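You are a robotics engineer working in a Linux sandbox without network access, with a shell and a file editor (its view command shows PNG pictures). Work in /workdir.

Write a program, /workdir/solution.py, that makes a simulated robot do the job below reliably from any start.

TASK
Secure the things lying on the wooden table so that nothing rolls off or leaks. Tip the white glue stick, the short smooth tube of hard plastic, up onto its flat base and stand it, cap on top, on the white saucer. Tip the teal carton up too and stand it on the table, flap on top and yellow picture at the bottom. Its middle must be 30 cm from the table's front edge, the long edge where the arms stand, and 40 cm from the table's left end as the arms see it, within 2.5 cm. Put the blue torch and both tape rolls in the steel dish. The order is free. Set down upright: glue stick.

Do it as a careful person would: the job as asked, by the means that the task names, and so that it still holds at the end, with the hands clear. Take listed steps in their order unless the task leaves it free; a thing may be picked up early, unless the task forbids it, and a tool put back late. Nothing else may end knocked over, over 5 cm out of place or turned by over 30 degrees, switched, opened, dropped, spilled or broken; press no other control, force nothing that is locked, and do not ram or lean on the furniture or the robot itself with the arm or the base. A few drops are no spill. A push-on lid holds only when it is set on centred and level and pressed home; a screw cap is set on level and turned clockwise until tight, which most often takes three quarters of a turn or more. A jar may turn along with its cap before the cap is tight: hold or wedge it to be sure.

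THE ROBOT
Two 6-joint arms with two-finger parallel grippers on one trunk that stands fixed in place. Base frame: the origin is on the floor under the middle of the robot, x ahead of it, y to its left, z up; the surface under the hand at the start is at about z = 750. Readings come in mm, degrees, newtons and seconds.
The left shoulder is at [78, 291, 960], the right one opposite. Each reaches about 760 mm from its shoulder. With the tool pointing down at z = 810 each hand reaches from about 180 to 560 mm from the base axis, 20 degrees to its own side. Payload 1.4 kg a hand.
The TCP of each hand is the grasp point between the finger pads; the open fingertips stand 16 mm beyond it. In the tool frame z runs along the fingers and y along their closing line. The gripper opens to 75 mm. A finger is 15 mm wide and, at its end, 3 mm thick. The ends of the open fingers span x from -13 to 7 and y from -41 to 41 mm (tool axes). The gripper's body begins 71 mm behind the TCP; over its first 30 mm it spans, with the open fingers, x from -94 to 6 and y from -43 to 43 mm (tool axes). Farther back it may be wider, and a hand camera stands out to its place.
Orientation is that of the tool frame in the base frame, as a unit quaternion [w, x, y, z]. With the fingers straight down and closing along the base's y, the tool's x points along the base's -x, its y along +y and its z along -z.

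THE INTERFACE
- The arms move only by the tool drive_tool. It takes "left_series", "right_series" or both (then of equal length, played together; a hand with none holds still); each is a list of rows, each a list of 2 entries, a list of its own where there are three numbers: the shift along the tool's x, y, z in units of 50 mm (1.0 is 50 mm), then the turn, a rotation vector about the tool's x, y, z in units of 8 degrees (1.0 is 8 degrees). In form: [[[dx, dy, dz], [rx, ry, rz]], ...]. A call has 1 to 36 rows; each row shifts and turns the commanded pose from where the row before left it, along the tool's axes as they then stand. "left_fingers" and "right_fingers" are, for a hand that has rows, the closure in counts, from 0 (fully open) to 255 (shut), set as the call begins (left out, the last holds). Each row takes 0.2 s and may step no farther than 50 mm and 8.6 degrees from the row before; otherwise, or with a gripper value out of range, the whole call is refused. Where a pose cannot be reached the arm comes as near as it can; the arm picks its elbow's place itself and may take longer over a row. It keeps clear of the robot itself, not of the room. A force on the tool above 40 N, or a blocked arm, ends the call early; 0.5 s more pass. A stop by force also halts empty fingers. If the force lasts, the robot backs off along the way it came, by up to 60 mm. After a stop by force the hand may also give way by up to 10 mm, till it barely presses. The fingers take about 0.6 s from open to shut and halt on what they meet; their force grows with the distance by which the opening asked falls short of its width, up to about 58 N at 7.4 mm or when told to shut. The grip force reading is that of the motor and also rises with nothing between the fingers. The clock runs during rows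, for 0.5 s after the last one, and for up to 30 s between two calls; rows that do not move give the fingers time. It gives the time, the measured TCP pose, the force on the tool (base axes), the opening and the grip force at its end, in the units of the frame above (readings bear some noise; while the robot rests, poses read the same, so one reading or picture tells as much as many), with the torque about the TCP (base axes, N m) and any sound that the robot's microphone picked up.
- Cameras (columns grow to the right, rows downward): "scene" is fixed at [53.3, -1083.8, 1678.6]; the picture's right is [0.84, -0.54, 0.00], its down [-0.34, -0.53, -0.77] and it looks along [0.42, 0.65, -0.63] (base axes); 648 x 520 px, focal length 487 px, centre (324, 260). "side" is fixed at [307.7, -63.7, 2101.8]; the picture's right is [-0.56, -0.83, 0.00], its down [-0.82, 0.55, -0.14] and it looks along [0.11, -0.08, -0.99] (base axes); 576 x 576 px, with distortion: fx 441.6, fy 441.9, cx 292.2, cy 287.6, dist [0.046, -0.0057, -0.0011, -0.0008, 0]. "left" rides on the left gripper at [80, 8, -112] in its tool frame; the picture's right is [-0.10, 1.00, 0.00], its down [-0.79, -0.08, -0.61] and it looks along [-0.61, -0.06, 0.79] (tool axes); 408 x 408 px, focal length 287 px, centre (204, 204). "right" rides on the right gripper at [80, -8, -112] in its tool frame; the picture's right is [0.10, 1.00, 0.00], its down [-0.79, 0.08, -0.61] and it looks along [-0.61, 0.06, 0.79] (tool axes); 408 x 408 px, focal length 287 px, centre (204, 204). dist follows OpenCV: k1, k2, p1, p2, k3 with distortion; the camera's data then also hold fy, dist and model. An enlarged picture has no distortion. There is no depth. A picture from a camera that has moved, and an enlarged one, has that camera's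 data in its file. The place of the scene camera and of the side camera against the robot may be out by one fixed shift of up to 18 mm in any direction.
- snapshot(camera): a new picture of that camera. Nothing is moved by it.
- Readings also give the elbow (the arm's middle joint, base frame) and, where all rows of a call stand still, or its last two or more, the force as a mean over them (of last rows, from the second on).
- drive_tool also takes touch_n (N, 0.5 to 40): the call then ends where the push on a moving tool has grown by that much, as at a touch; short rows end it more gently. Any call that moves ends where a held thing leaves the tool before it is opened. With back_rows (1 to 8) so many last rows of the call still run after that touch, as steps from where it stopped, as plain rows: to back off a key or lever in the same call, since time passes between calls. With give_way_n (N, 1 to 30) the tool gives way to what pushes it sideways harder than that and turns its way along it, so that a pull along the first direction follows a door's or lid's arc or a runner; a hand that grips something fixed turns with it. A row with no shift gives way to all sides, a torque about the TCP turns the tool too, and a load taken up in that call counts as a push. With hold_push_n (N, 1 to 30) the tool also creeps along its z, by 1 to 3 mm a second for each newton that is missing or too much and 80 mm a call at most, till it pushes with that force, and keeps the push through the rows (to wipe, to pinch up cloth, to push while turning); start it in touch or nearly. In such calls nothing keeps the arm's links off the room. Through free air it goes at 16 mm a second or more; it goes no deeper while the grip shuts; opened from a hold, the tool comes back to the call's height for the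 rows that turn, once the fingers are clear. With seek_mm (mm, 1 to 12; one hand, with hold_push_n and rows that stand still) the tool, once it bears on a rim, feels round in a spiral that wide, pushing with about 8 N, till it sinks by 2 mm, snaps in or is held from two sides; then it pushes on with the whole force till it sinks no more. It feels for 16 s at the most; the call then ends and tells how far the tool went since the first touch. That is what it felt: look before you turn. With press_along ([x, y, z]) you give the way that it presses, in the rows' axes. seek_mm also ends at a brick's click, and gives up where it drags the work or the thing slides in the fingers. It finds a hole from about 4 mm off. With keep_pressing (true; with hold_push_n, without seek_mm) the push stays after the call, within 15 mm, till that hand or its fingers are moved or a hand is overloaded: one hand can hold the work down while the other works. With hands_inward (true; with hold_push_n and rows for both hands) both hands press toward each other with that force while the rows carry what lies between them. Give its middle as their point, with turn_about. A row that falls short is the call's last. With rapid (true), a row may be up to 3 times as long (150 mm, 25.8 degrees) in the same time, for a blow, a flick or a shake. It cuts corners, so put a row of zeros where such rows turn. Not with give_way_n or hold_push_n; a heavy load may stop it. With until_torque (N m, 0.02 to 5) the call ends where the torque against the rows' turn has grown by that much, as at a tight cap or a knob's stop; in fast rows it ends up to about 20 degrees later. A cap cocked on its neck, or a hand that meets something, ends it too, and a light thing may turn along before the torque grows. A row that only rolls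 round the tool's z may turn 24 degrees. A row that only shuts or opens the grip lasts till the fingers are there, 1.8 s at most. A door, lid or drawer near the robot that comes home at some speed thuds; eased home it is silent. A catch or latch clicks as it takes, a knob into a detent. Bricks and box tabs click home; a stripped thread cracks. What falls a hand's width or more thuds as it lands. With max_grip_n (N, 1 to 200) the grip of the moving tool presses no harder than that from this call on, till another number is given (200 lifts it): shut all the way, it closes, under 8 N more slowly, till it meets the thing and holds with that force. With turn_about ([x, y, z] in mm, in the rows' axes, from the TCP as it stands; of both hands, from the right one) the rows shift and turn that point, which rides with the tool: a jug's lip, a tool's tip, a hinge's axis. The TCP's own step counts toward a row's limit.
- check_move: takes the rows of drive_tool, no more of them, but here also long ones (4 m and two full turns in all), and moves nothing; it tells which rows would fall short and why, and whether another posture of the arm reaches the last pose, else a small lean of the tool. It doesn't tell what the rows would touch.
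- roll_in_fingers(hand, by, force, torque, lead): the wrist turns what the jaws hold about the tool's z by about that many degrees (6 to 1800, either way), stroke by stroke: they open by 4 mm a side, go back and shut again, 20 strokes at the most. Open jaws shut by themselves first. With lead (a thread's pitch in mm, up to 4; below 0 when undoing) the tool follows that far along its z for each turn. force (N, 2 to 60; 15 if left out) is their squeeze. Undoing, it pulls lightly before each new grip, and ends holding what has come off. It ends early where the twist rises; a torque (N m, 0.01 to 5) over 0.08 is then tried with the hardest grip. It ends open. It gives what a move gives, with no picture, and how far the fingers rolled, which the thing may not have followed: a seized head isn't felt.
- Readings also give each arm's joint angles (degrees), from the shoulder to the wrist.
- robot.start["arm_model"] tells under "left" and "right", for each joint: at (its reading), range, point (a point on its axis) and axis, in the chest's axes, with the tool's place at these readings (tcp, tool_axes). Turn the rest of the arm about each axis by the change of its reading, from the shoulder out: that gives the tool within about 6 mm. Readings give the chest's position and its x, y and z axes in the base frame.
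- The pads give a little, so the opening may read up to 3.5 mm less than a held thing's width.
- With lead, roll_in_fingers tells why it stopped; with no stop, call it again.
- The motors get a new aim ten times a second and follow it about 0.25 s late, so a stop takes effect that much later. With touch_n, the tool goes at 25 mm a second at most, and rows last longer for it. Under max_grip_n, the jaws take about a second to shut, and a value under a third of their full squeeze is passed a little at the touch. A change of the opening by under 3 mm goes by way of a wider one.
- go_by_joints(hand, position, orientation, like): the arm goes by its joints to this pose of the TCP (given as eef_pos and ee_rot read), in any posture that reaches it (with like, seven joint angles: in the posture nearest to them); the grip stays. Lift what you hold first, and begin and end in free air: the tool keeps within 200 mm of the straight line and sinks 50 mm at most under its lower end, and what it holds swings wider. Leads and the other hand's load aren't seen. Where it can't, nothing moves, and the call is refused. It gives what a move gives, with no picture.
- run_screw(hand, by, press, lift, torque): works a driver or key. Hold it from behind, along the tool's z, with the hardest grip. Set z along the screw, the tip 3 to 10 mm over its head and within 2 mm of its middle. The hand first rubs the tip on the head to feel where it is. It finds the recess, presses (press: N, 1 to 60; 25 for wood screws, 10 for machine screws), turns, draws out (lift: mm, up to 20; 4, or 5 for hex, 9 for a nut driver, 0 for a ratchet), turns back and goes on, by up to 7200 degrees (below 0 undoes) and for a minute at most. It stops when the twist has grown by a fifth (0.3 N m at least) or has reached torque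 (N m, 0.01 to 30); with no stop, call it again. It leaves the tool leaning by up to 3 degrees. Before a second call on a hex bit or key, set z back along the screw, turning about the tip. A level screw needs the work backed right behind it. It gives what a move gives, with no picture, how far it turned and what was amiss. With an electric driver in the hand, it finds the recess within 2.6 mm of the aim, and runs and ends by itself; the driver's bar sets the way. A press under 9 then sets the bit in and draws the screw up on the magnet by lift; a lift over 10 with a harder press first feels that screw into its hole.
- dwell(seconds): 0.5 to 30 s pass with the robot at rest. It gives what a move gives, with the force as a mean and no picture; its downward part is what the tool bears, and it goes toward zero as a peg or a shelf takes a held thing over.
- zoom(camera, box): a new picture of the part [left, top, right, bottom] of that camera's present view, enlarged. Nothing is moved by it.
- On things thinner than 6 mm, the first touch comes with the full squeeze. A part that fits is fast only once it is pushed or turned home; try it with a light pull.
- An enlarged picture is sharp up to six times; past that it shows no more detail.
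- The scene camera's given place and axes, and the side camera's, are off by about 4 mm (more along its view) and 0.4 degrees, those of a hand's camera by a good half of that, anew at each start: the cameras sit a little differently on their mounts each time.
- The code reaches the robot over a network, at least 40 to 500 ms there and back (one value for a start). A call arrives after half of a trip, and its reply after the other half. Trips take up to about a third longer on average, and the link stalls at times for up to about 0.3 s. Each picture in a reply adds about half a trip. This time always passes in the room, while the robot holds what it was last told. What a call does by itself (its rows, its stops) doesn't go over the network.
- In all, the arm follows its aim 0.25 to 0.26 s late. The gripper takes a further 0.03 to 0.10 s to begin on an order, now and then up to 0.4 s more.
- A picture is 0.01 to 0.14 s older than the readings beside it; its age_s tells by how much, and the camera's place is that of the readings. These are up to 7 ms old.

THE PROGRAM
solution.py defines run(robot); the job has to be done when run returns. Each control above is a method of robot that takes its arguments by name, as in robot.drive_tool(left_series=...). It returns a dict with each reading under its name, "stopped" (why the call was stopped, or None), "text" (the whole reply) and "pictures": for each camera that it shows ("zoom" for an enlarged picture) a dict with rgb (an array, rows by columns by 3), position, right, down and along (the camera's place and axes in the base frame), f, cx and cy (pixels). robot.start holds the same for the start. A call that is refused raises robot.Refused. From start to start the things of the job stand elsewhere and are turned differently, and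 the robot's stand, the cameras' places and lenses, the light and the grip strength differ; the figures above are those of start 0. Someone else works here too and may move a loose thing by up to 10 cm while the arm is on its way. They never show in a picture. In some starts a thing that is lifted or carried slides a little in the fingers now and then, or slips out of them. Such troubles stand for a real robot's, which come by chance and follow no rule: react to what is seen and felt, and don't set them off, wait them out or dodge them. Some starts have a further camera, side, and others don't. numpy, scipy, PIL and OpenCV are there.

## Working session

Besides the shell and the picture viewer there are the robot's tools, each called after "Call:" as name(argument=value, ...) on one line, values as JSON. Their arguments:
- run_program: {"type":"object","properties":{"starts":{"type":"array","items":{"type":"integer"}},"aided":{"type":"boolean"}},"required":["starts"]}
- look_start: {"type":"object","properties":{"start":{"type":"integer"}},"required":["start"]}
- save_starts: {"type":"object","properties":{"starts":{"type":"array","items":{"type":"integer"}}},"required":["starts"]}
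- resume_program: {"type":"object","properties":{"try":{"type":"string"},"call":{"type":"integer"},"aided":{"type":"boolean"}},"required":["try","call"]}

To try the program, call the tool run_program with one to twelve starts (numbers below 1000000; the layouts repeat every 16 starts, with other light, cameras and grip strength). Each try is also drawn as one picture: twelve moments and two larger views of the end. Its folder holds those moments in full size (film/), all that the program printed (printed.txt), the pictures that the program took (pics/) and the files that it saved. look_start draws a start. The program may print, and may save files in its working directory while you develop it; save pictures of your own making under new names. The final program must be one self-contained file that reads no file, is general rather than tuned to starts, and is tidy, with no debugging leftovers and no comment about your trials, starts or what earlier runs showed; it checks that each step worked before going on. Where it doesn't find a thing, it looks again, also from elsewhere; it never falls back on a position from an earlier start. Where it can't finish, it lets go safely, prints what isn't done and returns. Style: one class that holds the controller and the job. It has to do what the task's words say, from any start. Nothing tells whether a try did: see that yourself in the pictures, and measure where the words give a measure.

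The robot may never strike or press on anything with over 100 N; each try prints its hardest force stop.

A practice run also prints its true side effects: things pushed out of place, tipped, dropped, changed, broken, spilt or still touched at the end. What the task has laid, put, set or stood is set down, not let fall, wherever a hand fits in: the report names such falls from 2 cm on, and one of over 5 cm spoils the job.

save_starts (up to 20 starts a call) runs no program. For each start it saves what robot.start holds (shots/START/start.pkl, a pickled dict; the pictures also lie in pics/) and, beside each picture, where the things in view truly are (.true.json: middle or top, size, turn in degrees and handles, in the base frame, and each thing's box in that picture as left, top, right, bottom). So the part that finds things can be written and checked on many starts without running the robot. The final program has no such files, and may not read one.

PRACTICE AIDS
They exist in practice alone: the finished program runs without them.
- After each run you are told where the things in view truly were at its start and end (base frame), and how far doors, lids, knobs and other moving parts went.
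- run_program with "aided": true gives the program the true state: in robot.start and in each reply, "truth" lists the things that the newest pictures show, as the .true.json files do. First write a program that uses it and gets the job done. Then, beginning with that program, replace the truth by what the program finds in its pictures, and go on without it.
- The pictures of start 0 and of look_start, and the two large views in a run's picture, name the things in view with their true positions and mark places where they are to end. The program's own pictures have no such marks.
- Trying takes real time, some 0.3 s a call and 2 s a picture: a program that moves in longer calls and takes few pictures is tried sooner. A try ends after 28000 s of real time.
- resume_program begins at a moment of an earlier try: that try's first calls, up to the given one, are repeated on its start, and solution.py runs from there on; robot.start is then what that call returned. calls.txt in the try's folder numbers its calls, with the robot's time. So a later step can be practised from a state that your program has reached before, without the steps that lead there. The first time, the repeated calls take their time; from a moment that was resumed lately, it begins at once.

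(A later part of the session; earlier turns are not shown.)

Call:
run_program(starts=[600009,612346,700011,734572,800013,845678])

```text
start 600009: the program ran to its end; ended at 536 s after 287 calls; force stops 0; side effects: none; picture: runs/032_start600009/film.png
truly, at the start (base frame, mm): glue stick middle [364.0, 168.0, 760.0], turned -90.0 degrees; saucer top [575.0, 172.0, 755.0], turned -87.0 degrees; cough syrup carton middle [450.0, 51.0, 771.0], turned 0.0 degrees; table top top [765.0, -200.0, 750.0], turned -90.0 degrees; pocket torch middle [422.0, 305.0, 767.0], turned -106.0 degrees; dressing dish top [492.0, -276.0, 754.0], turned -79.0 degrees; plaster tape roll middle [349.0, 20.0, 762.0], turned 32.0 degrees; plaster tape roll middle [357.0, 90.0, 762.0], turned -140.0 degrees; glue stick cap middle [332.0, 168.0, 760.0], turned -90.0 degrees; carton flap middle [450.0, 123.0, 771.0], turned to -0.0 degrees (shut 0.0, open 88.0); torch switch middle [422.0, 302.0, 784.0], slid to 0.0 (shut 0.0, open 8.0); saucer middle [575.0, 172.0, 759.0], turned -87.0 degrees; steel dressing dish middle [492.0, -276.0, 769.0], turned -79.0 degrees; long wrapped bandage middle [616.0, -216.0, 762.0]
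truly, at the end (base frame, mm): glue stick middle [579.0, 172.0, 791.0], turned 17.0 degrees; saucer top [575.0, 172.0, 755.0], turned -87.0 degrees; cough syrup carton middle [600.0, 0.0, 821.0], turned -169.0 degrees; table top top [765.0, -200.0, 750.0], turned -90.0 degrees; pocket torch middle [503.0, -279.0, 771.0], turned 98.0 degrees; dressing dish top [492.0, -277.0, 754.0], turned -80.0 degrees; plaster tape roll middle [475.0, -310.0, 766.0], turned -27.0 degrees; plaster tape roll middle [465.0, -258.0, 766.0], turned 141.0 degrees
truly, parts that move: carton flap turns from 0 (shut) to 88 (open) degrees: -0 at the start, -0 to -0 on the way, -0 at the end; torch switch slides from 0 (shut) to 8 (open) mm: 0 at the start, 0 to 0.1 on the way, 0.1 at the end; red latch turns from 0 (shut) to 70 (open) degrees: 0 at the start, 0 to 0 on the way, 0 at the end; clear case lid turns from 0 (shut) to 95 (open) degrees: -0 at the start, -0 to -0 on the way, -0 at the end; first-aid box lid turns from 0 (shut) to 90 (open) degrees: -0 at the start, -0 to -0 on the way, -0 at the end
Trouble: the torch isn't where it was.
All is done.

start 612346: the program ran to its end; ended at 694 s after 356 calls; force stops 0; side effects: none; picture: runs/032_start612346/film.png
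truly, at the start (base frame, mm): glue stick middle [264.0, 118.0, 760.0], turned -90.0 degrees; saucer top [500.0, 227.0, 755.0], turned 46.0 degrees; cough syrup carton middle [350.0, 1.0, 771.0], turned 0.0 degrees; table top top [665.0, -250.0, 750.0], turned -90.0 degrees; pocket torch middle [259.0, 241.0, 767.0], turned -178.0 degrees; dressing dish top [360.0, -321.0, 754.0], turned -36.0 degrees; plaster tape roll middle [217.0, 54.0, 762.0], turned -91.0 degrees; plaster tape roll middle [214.0, -244.0, 762.0], turned -109.0 degrees; glue stick cap middle [232.0, 118.0, 760.0], turned -90.0 degrees; carton flap middle [350.0, 73.0, 771.0], turned to -0.0 degrees (shut 0.0, open 88.0); torch switch middle [256.0, 241.0, 784.0], slid to 0.0 (shut 0.0, open 8.0); steel dressing dish middle [360.0, -321.0, 769.0], turned -36.0 degrees; long wrapped bandage middle [516.0, -266.0, 762.0]; saucer middle [500.0, 227.0, 759.0], turned 46.0 degrees; red latch middle [710.0, -113.0, 848.0], turned to 0.0 degrees (shut 0.0, open 70.0); torn foil wrapper middle [612.0, -319.0, 753.0]
truly, at the end (base frame, mm): glue stick middle [499.0, 228.0, 791.0], turned 99.0 degrees; saucer top [500.0, 227.0, 755.0], turned 46.0 degrees; cough syrup carton middle [496.0, -44.0, 821.0], turned -110.0 degrees; table top top [665.0, -250.0, 750.0], turned -90.0 degrees; pocket torch middle [363.0, -335.0, 771.0], turned 146.0 degrees; dressing dish top [366.0, -324.0, 754.0], turned -38.0 degrees; plaster tape roll middle [399.0, -321.0, 766.0], turned 131.0 degrees; plaster tape roll middle [363.0, -295.0, 766.0], turned -23.0 degrees
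truly, parts that move: carton flap turns from 0 (shut) to 88 (open) degrees: -0 at the start, -0 to -0 on the way, -0 at the end; torch switch slides from 0 (shut) to 8 (open) mm: 0 at the start, 0 to 0 on the way, -0 at the end; red latch turns from 0 (shut) to 70 (open) degrees: 0 at the start, 0 to 0 on the way, 0 at the end; clear case lid turns from 0 (shut) to 95 (open) degrees: -0 at the start, -0 to -0 on the way, -0 at the end; first-aid box lid turns from 0 (shut) to 90 (open) degrees: -0 at the start, -0 to -0 on the way, -0 at the end
All is done.

start 700011: the program ran to its end; ended at 575 s after 288 calls; force stops 0; side effects: none; picture: runs/032_start700011/film.png
truly, at the start (base frame, mm): glue stick middle [363.0, 168.0, 760.0], turned -90.0 degrees; saucer top [632.0, 248.0, 755.0], turned 13.0 degrees; cough syrup carton middle [450.0, 51.0, 771.0], turned 0.0 degrees; table top top [765.0, -200.0, 750.0], turned -90.0 degrees; pocket torch middle [434.0, 290.0, 767.0], turned 22.0 degrees; dressing dish top [435.0, -192.0, 754.0], turned -128.0 degrees; plaster tape roll middle [385.0, 80.0, 762.0], turned 155.0 degrees; plaster tape roll middle [349.0, -44.0, 762.0], turned -117.0 degrees; glue stick cap middle [331.0, 168.0, 760.0], turned -90.0 degrees; steel dressing dish middle [435.0, -192.0, 769.0], turned -128.0 degrees; carton flap middle [450.0, 123.0, 771.0], turned to -0.0 degrees (shut 0.0, open 88.0); torch switch middle [436.0, 291.0, 784.0], slid to 0.0 (shut 0.0, open 8.0); long wrapped bandage middle [616.0, -216.0, 762.0]; saucer middle [632.0, 248.0, 759.0], turned 13.0 degrees
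truly, at the end (base frame, mm): glue stick middle [637.0, 246.0, 791.0], turned 28.0 degrees; saucer top [632.0, 248.0, 755.0], turned 12.0 degrees; cough syrup carton middle [600.0, 5.0, 821.0], turned -169.0 degrees; table top top [765.0, -200.0, 750.0], turned -90.0 degrees; pocket torch middle [426.0, -188.0, 771.0], turned 53.0 degrees; dressing dish top [436.0, -192.0, 754.0], turned -128.0 degrees; plaster tape roll middle [469.0, -187.0, 766.0], turned 104.0 degrees; plaster tape roll middle [440.0, -224.0, 766.0], turned 75.0 degrees
truly, parts that move: carton flap turns from 0 (shut) to 88 (open) degrees: -0 at the start, -0 to -0 on the way, -0 at the end; torch switch slides from 0 (shut) to 8 (open) mm: 0 at the start, 0 to 0 on the way, -0 at the end; red latch turns from 0 (shut) to 70 (open) degrees: 0 at the start, 0 to 0 on the way, 0 at the end; clear case lid turns from 0 (shut) to 95 (open) degrees: -0 at the start, -0 to -0 on the way, -0 at the end; first-aid box lid turns from 0 (shut) to 90 (open) degrees: -0 at the start, -0 to -0 on the way, -0 at the end
All is done.

start 734572: the program ran to its end; ended at 539 s after 266 calls; force stops 0; side effects: none; picture: runs/032_start734572/film.png
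truly, at the start (base frame, mm): glue stick middle [313.0, 118.0, 760.0], turned -90.0 degrees; saucer top [554.0, 108.0, 755.0], turned 90.0 degrees; cough syrup carton middle [400.0, 1.0, 771.0], turned 0.0 degrees; table top top [715.0, -250.0, 750.0], turned -90.0 degrees; pocket torch middle [358.0, 212.0, 767.0], turned 14.0 degrees; dressing dish top [384.0, -256.0, 754.0], turned 172.0 degrees; plaster tape roll middle [270.0, 34.0, 762.0], turned 62.0 degrees; plaster tape roll middle [334.0, -8.0, 762.0], turned -9.0 degrees; torch switch middle [361.0, 212.0, 784.0], slid to 0.0 (shut 0.0, open 8.0); glue stick cap middle [281.0, 118.0, 760.0], turned -90.0 degrees; carton flap middle [400.0, 73.0, 771.0], turned to -0.0 degrees (shut 0.0, open 88.0); steel dressing dish middle [384.0, -256.0, 769.0], turned 172.0 degrees; saucer middle [554.0, 108.0, 759.0], turned 90.0 degrees; long wrapped bandage middle [566.0, -266.0, 762.0]
truly, at the end (base frame, mm): glue stick middle [557.0, 110.0, 791.0], turned 95.0 degrees; saucer top [554.0, 108.0, 755.0], turned 90.0 degrees; cough syrup carton middle [541.0, -51.0, 821.0], turned 170.0 degrees; table top top [715.0, -250.0, 750.0], turned -90.0 degrees; pocket torch middle [383.0, -247.0, 771.0], turned -5.0 degrees; dressing dish top [386.0, -258.0, 754.0], turned 174.0 degrees; plaster tape roll middle [361.0, -279.0, 766.0], turned 2.0 degrees; plaster tape roll middle [407.0, -284.0, 766.0], turned -98.0 degrees
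truly, parts that move: torch switch slides from 0 (shut) to 8 (open) mm: 0 at the start, 0 to 0 on the way, -0 at the end; carton flap turns from 0 (shut) to 88 (open) degrees: -0 at the start, -0 to -0 on the way, -0 at the end; clear case lid turns from 0 (shut) to 95 (open) degrees: -0 at the start, -0 to -0 on the way, -0 at the end; red latch turns from 0 (shut) to 70 (open) degrees: 0 at the start, 0 to 0 on the way, 0 at the end; first-aid box lid turns from 0 (shut) to 90 (open) degrees: -0 at the start, -0 to -0 on the way, -0 at the end
All is done.

start 800013: the program ran to its end; ended at 714 s after 350 calls; force stops 0; side effects: none; picture: runs/032_start800013/film.png
truly, at the start (base frame, mm): glue stick middle [314.0, 168.0, 760.0], turned -90.0 degrees; saucer top [513.0, 188.0, 755.0], turned 84.0 degrees; cough syrup carton middle [400.0, 51.0, 771.0], turned 0.0 degrees; table top top [715.0, -200.0, 750.0], turned -90.0 degrees; pocket torch middle [353.0, 349.0, 767.0], turned -1.0 degrees; dressing dish top [404.0, -229.0, 754.0], turned 106.0 degrees; plaster tape roll middle [315.0, 94.0, 762.0], turned 47.0 degrees; plaster tape roll middle [324.0, -11.0, 762.0], turned 4.0 degrees; glue stick cap middle [282.0, 168.0, 760.0], turned -90.0 degrees; carton flap middle [400.0, 123.0, 771.0], turned to -0.0 degrees (shut 0.0, open 88.0); torch switch middle [356.0, 349.0, 784.0], slid to 0.0 (shut 0.0, open 8.0); steel dressing dish middle [404.0, -229.0, 769.0], turned 106.0 degrees; saucer middle [513.0, 188.0, 759.0], turned 84.0 degrees; long wrapped bandage middle [566.0, -216.0, 762.0]
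truly, at the end (base frame, mm): glue stick middle [513.0, 188.0, 791.0], turned 85.0 degrees; saucer top [513.0, 188.0, 755.0], turned 84.0 degrees; cough syrup carton middle [560.0, -14.0, 821.0], turned -120.0 degrees; table top top [715.0, -200.0, 750.0], turned -90.0 degrees; pocket torch middle [500.0, 36.0, 767.0], turned 76.0 degrees; dressing dish top [403.0, -230.0, 754.0], turned 106.0 degrees; plaster tape roll middle [390.0, -264.0, 766.0], turned -87.0 degrees; plaster tape roll middle [374.0, -207.0, 766.0], turned -152.0 degrees
truly, parts that move: carton flap turns from 0 (shut) to 88 (open) degrees: -0 at the start, -0 to 0.2 on the way, -0 at the end; torch switch slides from 0 (shut) to 8 (open) mm: 0 at the start, 0 to 0 on the way, 0 at the end; clear case lid turns from 0 (shut) to 95 (open) degrees: -0 at the start, -0 to -0 on the way, -0 at the end; red latch turns from 0 (shut) to 70 (open) degrees: 0 at the start, 0 to 0 on the way, 0 at the end
Trouble: the torch isn't where it was.
Trouble: the fingers missed the torch.
Trouble: the fingers missed the torch.
Trouble: the left arm stopped: stopped in row 9 (left hand): the arm was blocked (hand on something outside); the commanded pose is now the measured one.
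Not done: torch.

start 845678: the program ran to its end; ended at 505 s after 233 calls; force stops 0; side effects: none; picture: runs/032_start845678/film.png
truly, at the start (base frame, mm): glue stick middle [364.0, 168.0, 760.0], turned -90.0 degrees; saucer top [621.0, 171.0, 755.0], turned -12.0 degrees; cough syrup carton middle [450.0, 51.0, 771.0], turned 0.0 degrees; table top top [765.0, -200.0, 750.0], turned -90.0 degrees; pocket torch middle [352.0, 333.0, 767.0], turned -22.0 degrees; dressing dish top [386.0, -216.0, 754.0], turned 132.0 degrees; plaster tape roll middle [347.0, 7.0, 762.0], turned -75.0 degrees; plaster tape roll middle [396.0, -65.0, 762.0], turned -105.0 degrees; glue stick cap middle [332.0, 168.0, 760.0], turned -90.0 degrees; torch switch middle [355.0, 332.0, 784.0], slid to 0.0 (shut 0.0, open 8.0); carton flap middle [450.0, 123.0, 771.0], turned to -0.0 degrees (shut 0.0, open 88.0); steel dressing dish middle [386.0, -216.0, 769.0], turned 132.0 degrees; saucer middle [621.0, 171.0, 759.0], turned -12.0 degrees
truly, at the end (base frame, mm): glue stick middle [618.0, 159.0, 791.0], turned 19.0 degrees; saucer top [621.0, 171.0, 755.0], turned -12.0 degrees; cough syrup carton middle [599.0, 0.0, 821.0], turned -170.0 degrees; table top top [765.0, -200.0, 750.0], turned -90.0 degrees; pocket torch middle [395.0, -208.0, 771.0], turned -45.0 degrees; dressing dish top [389.0, -218.0, 754.0], turned 134.0 degrees; plaster tape roll middle [391.0, -252.0, 766.0], turned 9.0 degrees; plaster tape roll middle [360.0, -224.0, 766.0], turned -152.0 degrees
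truly, parts that move: torch switch slides from 0 (shut) to 8 (open) mm: 0 at the start, 0 to 0 on the way, 0 at the end; carton flap turns from 0 (shut) to 88 (open) degrees: -0 at the start, -0 to -0 on the way, -0 at the end; red latch turns from 0 (shut) to 70 (open) degrees: 0 at the start, 0 to 0 on the way, 0 at the end; clear case lid turns from 0 (shut) to 95 (open) degrees: -0 at the start, -0 to -0 on the way, -0 at the end; first-aid box lid turns from 0 (shut) to 90 (open) degrees: -0 at the start, -0 to -0 on the way, -0 at the end
All is done.
```

View /workdir/runs/032_start800013/film.png

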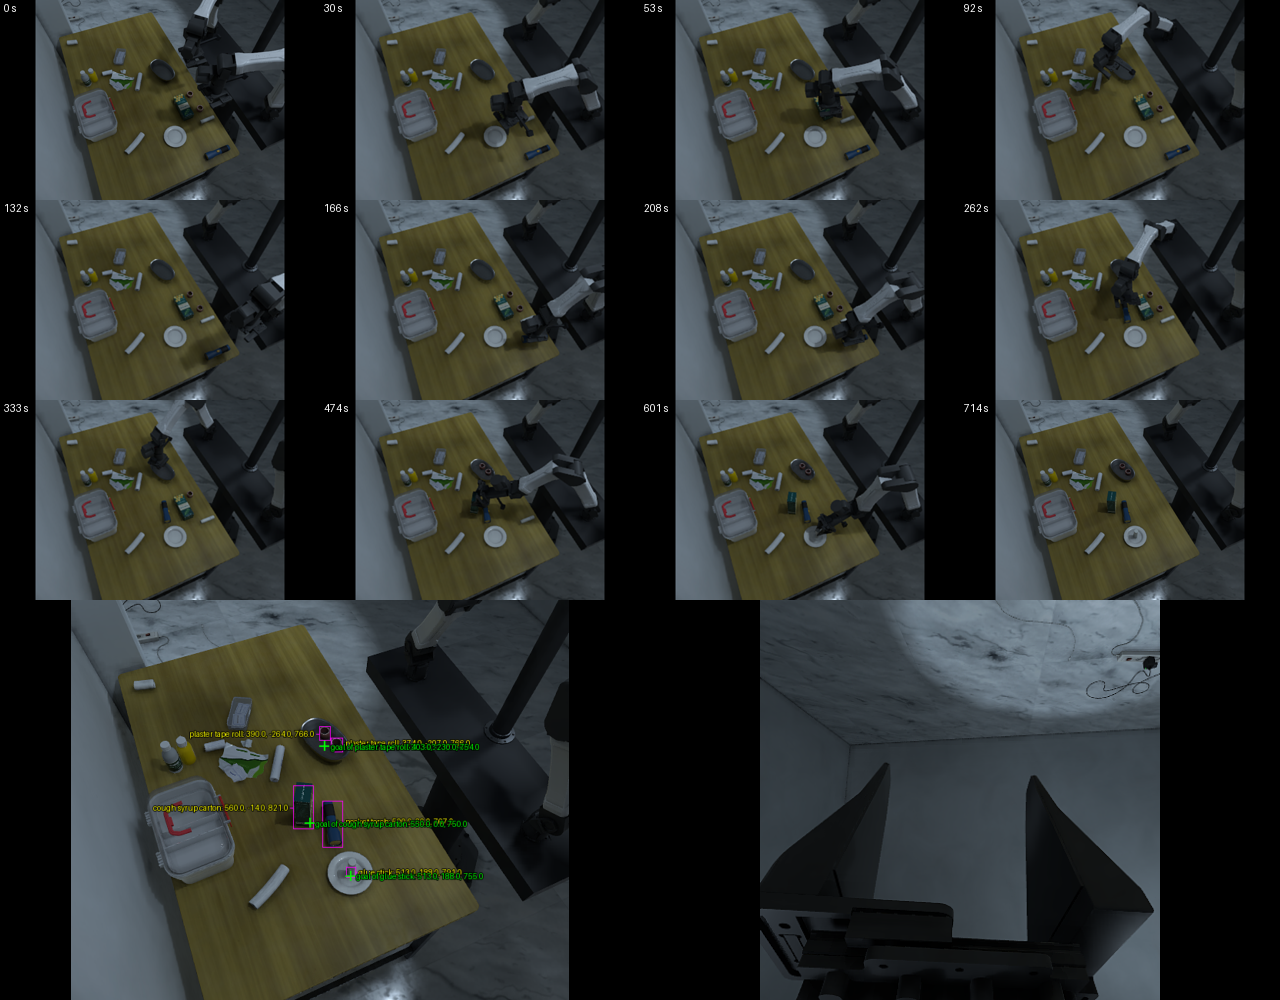

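```bash
cd /workdir; awk '{printf "%s:%s%s ", $1, substr($4,1,1), ($4=="zoom"?"("int($2)")":"")}' runs/032_start800013/calls.txt
```

```text
1:g 2:d 3:g 4:d 5:z(12) 6:z(13) 7:z(13) 8:z(14) 9:z(14) 10:z(14) 11:d 12:d 13:z(23) 14:d 15:z(29) 16:d 17:z(36) 18:d 19:z(42) 20:d 21:z(48) 22:d 23:z(53) 24:d 25:d 26:d 27:z(68) 28:d 29:z(74) 30:d 31:z(81) 32:d 33:z(86) 34:d 35:z(92) 36:d 37:z(97) 38:d 39:z(111) 40:z(111) 41:z(112) 42:z(112) 43:z(112) 44:z(113) 45:d 46:d 47:z(135) 48:d 49:g 50:d 51:z(146) 52:z(146) 53:z(146) 54:z(147) 55:z(147) 56:z(148) 57:d 58:d 59:z(160) 60:d 61:d 62:d 63:d 64:d 65:d 66:d 67:d 68:d 69:d 70:d 71:d 72:g 73:d 74:z(186) 75:z(186) 76:z(187) 77:z(187) 78:z(187) 79:z(188) 80:d 81:d 82:z(200) 83:d 84:d 85:d 86:d 87:d 88:d 89:d 90:d 91:d 92:d 93:z(219) 94:d 95:d 96:d 97:d 98:d 99:d 100:d 101:d 102:d 103:d 104:d 105:d 106:d 107:g 108:d 109:z(247) 110:z(248) 111:z(248) 112:z(248) 113:z(249) 114:z(249) 115:d 116:d 117:z(262) 118:d 119:d 120:d 121:d 122:d 123:d 124:d 125:d 126:d 127:d 128:g 129:d 130:z(288) 131:z(288) 132:z(289) 133:z(289) 134:z(289) 135:z(290) 136:d 137:d 138:z(306) 139:d 140:d 141:d 142:d 143:d 144:d 145:d 146:d 147:d 148:d 149:z(328) 150:d 151:d 152:d 153:d 154:d 155:d 156:d 157:d 158:d 159:d 160:d 161:d 162:d 163:d 164:z(350) 165:d 166:g 167:d 168:z(359) 169:z(359) 170:z(360) 171:z(360) 172:z(360) 173:z(361) 174:d 175:d 176:z(377) 177:d 178:d 179:d 180:d 181:d 182:d 183:d 184:d 185:d 186:d 187:d 188:d 189:z(402) 190:d 191:d 192:d 193:d 194:d 195:d 196:d 197:d 198:d 199:d 200:d 201:d 202:d 203:z(423) 204:d 205:g 206:d 207:z(432) 208:z(432) 209:z(433) 210:z(433) 211:z(434) 212:z(434) 213:d 214:d 215:z(446) 216:d 217:d 218:d 219:d 220:d 221:d 222:d 223:d 224:d 225:d 226:z(468) 227:d 228:d 229:d 230:d 231:d 232:d 233:d 234:d 235:d 236:d 237:d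 238:d 239:g 240:d 241:z(495) 242:z(495) 243:z(496) 244:z(496) 245:z(496) 246:z(497) 247:d 248:d 249:z(510) 250:d 251:d 252:d 253:d 254:d 255:d 256:d 257:d 258:d 259:d 260:z(528) 261:d 262:d 263:d 264:d 265:d 266:d 267:d 268:d 269:d 270:d 271:d 272:g 273:d 274:z(553) 275:z(554) 276:z(554) 277:z(555) 278:z(555) 279:z(555) 280:d 281:d 282:z(570) 283:d 284:d 285:d 286:d 287:d 288:d 289:d 290:d 291:d 292:z(592) 293:d 294:d 295:d 296:d 297:d 298:d 299:d 300:d 301:d 302:d 303:d 304:d 305:d 306:g 307:d 308:z(621) 309:z(621) 310:z(622) 311:z(622) 312:z(623) 313:z(623) 314:z(628) 315:d 316:d 317:z(636) 318:z(637) 319:d 320:z(641) 321:z(642) 322:d 323:d 324:z(657) 325:z(657) 326:d 327:d 328:d 329:d 330:d 331:d 332:g 333:d 334:z(679) 335:z(680) 336:z(680) 337:z(680) 338:z(681) 339:z(681) 340:z(686) 341:d 342:d 343:z(695) 344:z(695) 345:d 346:z(699) 347:z(699) 348:d 349:g 350:d 
```

```bash
cd /workdir/dev; wc -l src/*.py; cat src/70_job.py
```

```text
   91 src/00_head.py
  154 src/10_geo.py
  125 src/20_motion.py
   97 src/30_pictures.py
  188 src/40_calib.py
  297 src/50_things.py
  243 src/60_plan.py
  308 src/70_job.py
 1503 total

    # ---------------------------------------------------------------- keeping track of the things

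    def hide_robot(self, shot):
        """Mark the parts of a picture that the robot may hide."""
        shot.hidden, ball = [], 55 * BALL
        for side in [shot.camera] if shot.camera in SIDES else SIDES:
            opening = self.reading[side + "_width"]
            parts = [self.finger_points(opening, way) for way in (-1, 1)]
            if side == shot.camera:
                parts.append(np.array(list(product((-94, -6), (-70, 70), (-58, -71)))))
                shot.hidden.append(np.array(list(product((0, STAND_FRONT), range(-400, 401, 25), (TABLE, STAND_TOP)))))
            else:
                links = self.links(side, self.joints(side))
                starts = np.r_[links[:1] - 90 * Z, links]
                shot.hidden += [np.r_[start + ball, end + ball] for start, end in zip(starts, links)]
                points = self.hand_points(opening)
                parts.append(np.r_[points[points[:, 2] < -50], ball - [HAND_OFFSET, 0, HAND]])
            shot.hidden += [self.carry(self.tool(side), part) for part in parts]
        return shot

    def look(self, side):
        """A hand's whole picture, which also refines its arm's calibration."""
        shot = self.picture(side)
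        sight = SimpleNamespace(**vars(shot))
        self.learn_from(sight)
        del sight.rgb
        self.place_camera(shot)
        return self.hide_robot(shot)

    def close_up(self, camera, thing, reach=150):
        """An enlarged picture of what is within a reach of a thing."""
        whole, place = self.view(camera), thing.pose[:3, 3] + 25 * Z
        middle, half = self.project(whole, place), whole.f * reach / np.linalg.norm(place - whole.pose[:3, 3])
        return self.hide_robot(self.picture(camera, np.r_[middle - half, middle + half]))

    def look_at(self, place, unlike=None):
        """A hand's picture of a place on the table: from above if it can be, or else from far off an earlier one."""
        heights = self.heights()
        views = np.array([self.looking_down([*place, TABLE + 50], lean, heading) @ self.pose([20, 0, -distance])
                          for distance, lean, heading in product((130, 90), (0, 20, 35), (0, -40, 40))])
        fits = {}
        for side in SIDES:
            fits[side] = np.minimum(self.fitness(side, views, 10 * Z, OPENING, heights, 12), 1)
            fits[side] -= 1e-4 * np.linalg.norm(self.tool(side)[:2, 3] - place)
            if unlike:
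                apart = np.linalg.norm((views @ self.mount(side) - unlike.pose)[:, :3, 3], axis=1)
                fits[side] += 0.003 * apart * (fits[side] > 0.4)
        side = max(SIDES, key=lambda side: fits[side].max())
        if fits[side].max() < 0.35:
            raise self.Trouble("no hand gets over the place to be looked at")
        self.go_over(side, views[fits[side].argmax()], heights)
        return self.look(side)

    def recheck(self, shot, thing):
        """A thing's pose and match from a hand's picture or else the scene camera's; no match if the robot hides it."""
        if self.share_seen(shot, thing, thing.pose) < 0.4:
            shot = self.close_up("scene", thing)
        if self.share_seen(shot, thing, thing.pose) < 0.4:
            return thing.pose, None
        return self.confirm(shot, thing, thing.pose)

    def note(self, thing, pose):
        """Take down a thing's pose; what lies in the dish goes along with it."""
        if thing is self.dish and thing.pose is not None:
            pose = pose @ self.pose(turn=180 * Z * (pose[:3, 0] @ thing.pose[:3, 0] < 0))
            for content in list(filter(self.is_done, (self.torch, *self.rolls))):
                content.pose = pose @ np.linalg.inv(thing.pose) @ content.pose
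        thing.pose = pose

    def find(self, shot, thing):
        """Look for a thing where it was and then anywhere in the picture; returns whether it is found."""
        twins = [roll.pose[:3, 3] for roll in self.rolls
                 if thing in self.rolls and roll is not thing and roll.pose is not None]
        # The dish's wall hides what lies in it from afar; that counts as found unless its like is seen outside.
        afar = shot.camera not in SIDES
        stowed = afar and self.vessel_for(thing) is self.dish and self.is_done(thing)

        def allowed(points):
            free = ~(stowed & self.inside(self.dish, points, -10))
            free &= ~((thing is self.stick) & self.inside(self.saucer, points))
            for twin in twins:
                free = free & (np.linalg.norm((points - twin)[..., :2], axis=-1) > 28)
            return free

        pose, match = None, 0.0
        if not (thing.pose is None or stowed or self.on_saucer(thing, thing.pose)):
            pose, match = self.confirm(shot, thing, thing.pose)
        if match < SURE:
            other, better = self.search(shot, thing, allowed)
            if stowed:
                return better < SURE
            if better > max(match + 0.1, thing.least):
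                pose, match = other, better
        # A pose that is known from close by is better than one from afar.
        if match >= SEEN and not (afar and thing.pose is not None and self.drift(thing, pose) < 13):
            self.note(thing, pose)
        return match >= SEEN

    def look_over(self):
        """Bring every thing's pose up to date from above; what isn't seen there is sought with the hands."""
        for side in SIDES:
            self.park(side)
        overview = self.hide_robot(self.survey())
        order = self.things[:2] + sorted(self.things[2:], key=self.is_done)
        lost = [thing for thing in order if not self.find(overview, thing)]
        self.map_clutter(overview, lost)
        for thing in lost:
            if not self.seek(thing) and thing.pose is not None:
                thing.lose(thing.pose)
        self.map_clutter(overview, [])

    def inspect_saucer(self):
        """See from three sides whether the glue stick stands or lies on the saucer; returns whether it is there."""
        shots = [self.close_up("scene", self.saucer, 100)]
        for _ in range(2):
            side = self.look_at(self.saucer.pose[:2, 3], shots[-1] if shots[1:] else None).camera
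            shots.append(self.close_up(side, self.saucer, 100))
        pose, match = self.search_saucer(shots)
        if match >= SEEN:
            self.stick.pose = pose
        return match >= SEEN

    def seek(self, thing):
        """Look for a thing with the hands' cameras, first over the place where it was; returns whether it is seen."""
        last = thing.lost_at if thing.pose is None else thing.pose
        places = [pose[:2, 3] for pose in (last, self.dish.pose) if pose is not None]
        places += [(self.corner[0, 3] + x, y) for x in (70, 220) for y in (220, 70, -80, -230)]
        if thing is self.stick and last is not None and self.inside(self.saucer, last[:3, 3], -60):
            with suppress(self.Trouble):
                if self.inspect_saucer():
                    return True
        for place in places if thing.hunts < 2 else ():
            with suppress(self.Trouble):
                if self.find(self.look_at(place), thing):
                    return True
        thing.hunts += 1
        return False

    # ---------------------------------------------------------------- moving one thing

    def go_over(self, side, tool, heights, load=None):
        """Bring one hand to a pose in free air, with the other out of its way."""
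        for other in SIDES.keys() - {side}:
            self.park(other)
        self.travel(side, self.joints_for(side, tool)[0], heights, load)

    def holds(self, move):
        return abs(self.reading[move.side + "_width"] + 1.5 - move.width) < 6

    def pick(self, move):
        """Check from close by that the thing is still there, then grip and lift it."""
        side, thing = move.side, move.thing
        away = self.way_out(thing, thing.pose, thing.pose @ move.grasp)
        self.set_fingers(side, OPENING)
        self.go_over(side, self.pose(away) @ thing.pose @ move.grasp, self.heights())
        shot = self.look(side)
        if self.on_saucer(thing, thing.pose):
            pose, match = self.pose(self.shift_of(self.saucer, shot)) @ thing.pose, None
        else:
            pose, match = self.recheck(shot, thing)
        if match is not None and (match < SEEN or self.drift(thing, pose) > 17):
            self.find(shot, thing)
            raise self.Trouble(f"the {thing.name} isn't where it was")
        thing.pose = move.origin = pose
        tool = pose @ move.grasp
        self.set_fingers(side, self.openings(move.width, self.inside(self.dish, pose[:3, 3])))
        left = self.close_in(side, tool, away / np.linalg.norm(away), 44, 0)
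        if (self.settle(side, tool) if left is None else left) > 6:
            raise self.Trouble(f"the fingers don't get round the {thing.name}")
        self.set_fingers(side, 0, thing.squeeze)
        if not self.holds(move):
            raise self.Trouble(f"the fingers missed the {thing.name}")
        thing.held, self.bias[side] = True, np.zeros(6)
        self.straight(side, self.pose(LIFT * Z) @ tool)
        self.settle(side, self.pose(LIFT * Z) @ tool, 4)

    def bring(self, move, goal):
        """Carry the held thing over a pose."""
        load = self.carry(np.linalg.inv(move.grasp), move.thing.skin[::2])
        self.go_over(move.side, self.pose(LIFT * Z) @ goal @ move.grasp, move.heights, load)
        if not self.holds(move):
            raise self.Trouble(f"the {move.thing.name} slipped")
        move.thing.pose = self.tool(move.side) @ np.linalg.inv(move.grasp)

    def shift_of(self, vessel, shot):
        """Look whether the dish or saucer under the hand is still there; returns a small shift to follow."""
        pose, match = self.recheck(shot, vessel)
        if match is None:
            return np.zeros(3)
        if match < 0.8 * SEEN or self.drift(vessel, pose) > 16:
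            raise self.Trouble(f"the {vessel.name} isn't where it was")
        return 0.6 * (pose - vessel.pose)[:3, 3] * (match > SURE)

    def set_down(self, move, goal, leeway=np.inf):
        """Lower the held thing until it bears on something, at most a leeway above the goal, and let go of it."""
        side, thing = move.side, move.thing
        in_dish = self.inside(self.dish, goal[:3, 3])
        left = self.close_in(side, goal @ move.grasp, Z, 42 if in_dish else 28, -20)
        if left is None or left > leeway or not self.holds(move):
            raise self.Trouble(f"the {thing.name} doesn't come to rest where it should")
        self.bias[side] = np.zeros(6)
        self.straight(side, self.tool(side))
        self.set_fingers(side, self.openings(move.width, in_dish))
        thing.held, thing.pose = False, goal.copy()
        thing.pose[2, 3] = self.floor(goal[:3, 3]) + self.resting(thing)[2, 3]
        tool = self.tool(side)
        self.straight(side, self.pose(self.way_out(thing, goal, tool)) @ tool)
        self.set_fingers(side, OPENING)

    def inspect_dish(self):
        """See from close by how the things have come to rest in the dish."""
        shot = self.look_at(self.dish.pose[:2, 3])
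        if self.find(shot, self.dish):
            for thing in list(filter(self.is_done, (self.torch, *self.rolls))):
                if not self.find(shot, thing):
                    thing.lose(thing.pose)

    def make(self, move):
        """Carry out a planned move."""
        thing, goal = move.thing, move.goal
        vessel = self.vessel_for(thing) if move.final else None
        thing.detours += self.is_done(thing) or not move.final
        self.pick(move)
        self.bring(move, goal)
        shot = self.look(move.side)
        if vessel:
            goal = self.pose(self.shift_of(vessel, shot)) @ goal
        self.set_down(move, goal, 18 if vessel is self.dish else 14)
        if vessel is self.dish:
            self.inspect_dish()

    def recover(self, move):
        """After a trouble, put what is still held back or else down where it is, and get the hand up and open."""
        side, thing = move.side, move.thing
        thing.failed_grips.append((side, move.origin @ move.grasp))
        if thing.held and self.holds(move):
            thing.failed_goals.append(move.goal)
        self.bias[side] = np.zeros(6)
        for back in (True, True, False):
            with suppress(self.Trouble):
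                if thing.held and self.holds(move):
                    pose = self.tool(side) @ np.linalg.inv(move.grasp)
                    height = self.carry(pose, thing.corners)[:, 2].min() - TABLE
                    if back:
                        self.straight(side, self.pose(max(LIFT - height, 10) * Z) @ self.tool(side))
                        self.bring(move, move.origin)
                    self.set_down(move, move.origin if back else self.pose(-height * Z) @ pose)
                    return
        if thing.held:
            thing.lose(self.tool(side))
        with suppress(self.Trouble):
            self.set_fingers(side, self.reading[side + "_width"] + 14)
            tool = self.tool(side)
            if tool[2, 3] < (move.origin @ move.grasp)[2, 3] + LIFT - 10:
                self.straight(side, self.pose(self.way_out(thing, move.origin, tool)) @ tool)
            self.set_fingers(side, OPENING)

    # ---------------------------------------------------------------- the job

    def get_ready(self):
        for side in SIDES:
            self.jump(side, READY)
            self.follow(side, PARKED)
        self.overview = self.hide_robot(self.survey())
        self.calibrate()
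        self.find_corner(self.overview)
        self.overview = self.view("scene")

    def undone(self):
        return [thing for thing in (self.torch, *self.rolls, self.carton, self.stick) if not self.is_done(thing)]

    def next_move(self):
        """The first good move; the things that can topple come late, and those that keep failing last."""
        torch, moves = self.torch, []
        again = [torch] if self.is_done(torch) and self.crowds(torch.pose) and torch.detours < MOST_DETOURS else []
        order = sorted(again + self.undone(), key=lambda thing: len(thing.failed_grips) // 3)
        for move in filter(None, map(self.plan, order)):
            moves.append(move)
            if move.value > 0.55:
                break
        return max(moves, key=lambda move: move.value, default=None)

    def work(self):
        try:
            self.get_ready()
            for count in range(MOST_MOVES + 1):
                move = None
                try:
                    self.look_over()
                    move = self.next_move() if count < MOST_MOVES else None
                    if move is None:
                        break
                    self.make(move)
                except self.Trouble as trouble:
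                    print(f"Trouble: {trouble}.")
                    if move:
                        self.recover(move)
            for side in SIDES:
                self.park(side)
        except self.Trouble as trouble:
            print(f"Giving up: {trouble}.")
        undone = ", ".join(thing.name for thing in self.undone())
        print(f"Not done: {undone}." if undone else "All is done.")


def run(robot):
    TableJob(robot).work()
```

```bash
cd /workdir; cat runs/032_start800013/printed.txt; ls runs/032_start800013; cat runs/032_start800013/calls.txt | head -150
```

```text
Trouble: the torch isn't where it was.
Trouble: the fingers missed the torch.
Trouble: the fingers missed the torch.
Trouble: the left arm stopped: stopped in row 9 (left hand): the arm was blocked (hand on something outside); the commanded pose is now the measured one.
Not done: torch.
calls.txt
film
film.png
pics
printed.txt
solution.py
1 1.3 s go_by_joints
2 6.2 s drive_tool
3 7.7 s go_by_joints
4 12.7 s drive_tool
5 12.9 s zoom
6 13.3 s zoom
7 13.7 s zoom
8 14.1 s zoom
9 14.5 s zoom
10 14.9 s zoom
11 20.2 s drive_tool
12 23.1 s drive_tool
13 23.3 s zoom
14 29.5 s drive_tool
15 29.7 s zoom
16 36.7 s drive_tool
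17 36.9 s zoom
18 42.0 s drive_tool
19 42.2 s zoom
20 48.0 s drive_tool
21 48.1 s zoom
22 53.3 s drive_tool
23 53.5 s zoom
24 60.5 s drive_tool
25 65.5 s drive_tool
26 68.3 s drive_tool
27 68.5 s zoom
28 74.2 s drive_tool
29 74.3 s zoom
30 81.0 s drive_tool
31 81.2 s zoom
32 86.3 s drive_tool
33 86.5 s zoom
34 92.1 s drive_tool
35 92.3 s zoom
36 97.4 s drive_tool
37 97.5 s zoom
38 104.5 s drive_tool
39 111.3 s zoom
40 111.7 s zoom
41 112.0 s zoom
42 112.4 s zoom
43 112.8 s zoom
44 113.2 s zoom
45 132.2 s drive_tool
46 135.2 s drive_tool
47 135.4 s zoom
48 140.0 s drive_tool
49 140.9 s go_by_joints
50 145.8 s drive_tool
51 146.0 s zoom
52 146.5 s zoom
53 146.9 s zoom
54 147.2 s zoom
55 147.7 s zoom
56 148.0 s zoom
57 156.9 s drive_tool
58 159.9 s drive_tool
59 160.1 s zoom
60 162.0 s drive_tool
61 163.3 s drive_tool
62 164.8 s drive_tool
63 166.3 s drive_tool
64 167.6 s drive_tool
65 168.9 s drive_tool
66 170.2 s drive_tool
67 172.1 s drive_tool
68 173.4 s drive_tool
69 175.7 s drive_tool
70 177.3 s drive_tool
71 180.3 s drive_tool
72 181.3 s go_by_joints
73 186.2 s drive_tool
74 186.4 s zoom
75 186.7 s zoom
76 187.1 s zoom
77 187.5 s zoom
78 187.9 s zoom
79 188.3 s zoom
80 197.1 s drive_tool
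81 199.8 s drive_tool
82 200.0 s zoom
83 202.2 s drive_tool
84 203.5 s drive_tool
85 204.8 s drive_tool
86 206.2 s drive_tool
87 207.7 s drive_tool
88 209.0 s drive_tool
89 210.3 s drive_tool
90 212.3 s drive_tool
91 214.4 s drive_tool
92 219.3 s drive_tool
93 219.4 s zoom
94 221.3 s drive_tool
95 222.6 s drive_tool
96 224.2 s drive_tool
97 225.5 s drive_tool
98 226.8 s drive_tool
99 228.2 s drive_tool
100 229.5 s drive_tool
101 230.8 s drive_tool
102 232.3 s drive_tool
103 234.0 s drive_tool
104 235.9 s drive_tool
105 237.4 s drive_tool
106 241.9 s drive_tool
107 242.7 s go_by_joints
108 247.6 s drive_tool
109 247.8 s zoom
110 248.2 s zoom
111 248.5 s zoom
112 248.9 s zoom
113 249.3 s zoom
114 249.7 s zoom
115 257.0 s drive_tool
116 262.0 s drive_tool
117 262.3 s zoom
118 264.6 s drive_tool
119 265.9 s drive_tool
120 267.4 s drive_tool
121 268.9 s drive_tool
122 270.4 s drive_tool
123 272.5 s drive_tool
124 274.0 s drive_tool
125 275.9 s drive_tool
126 277.4 s drive_tool
127 282.2 s drive_tool
128 283.2 s go_by_joints
129 288.1 s drive_tool
130 288.3 s zoom
131 288.7 s zoom
132 289.1 s zoom
133 289.4 s zoom
134 289.9 s zoom
135 290.3 s zoom
136 298.7 s drive_tool
137 306.7 s drive_tool
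138 306.9 s zoom
139 308.8 s drive_tool
140 310.1 s drive_tool
141 311.6 s drive_tool
142 313.1 s drive_tool
143 314.4 s drive_tool
144 315.8 s drive_tool
145 318.4 s drive_tool
146 320.5 s drive_tool
147 321.8 s drive_tool
148 328.3 s drive_tool
149 328.5 s zoom
150 330.2 s drive_tool
```

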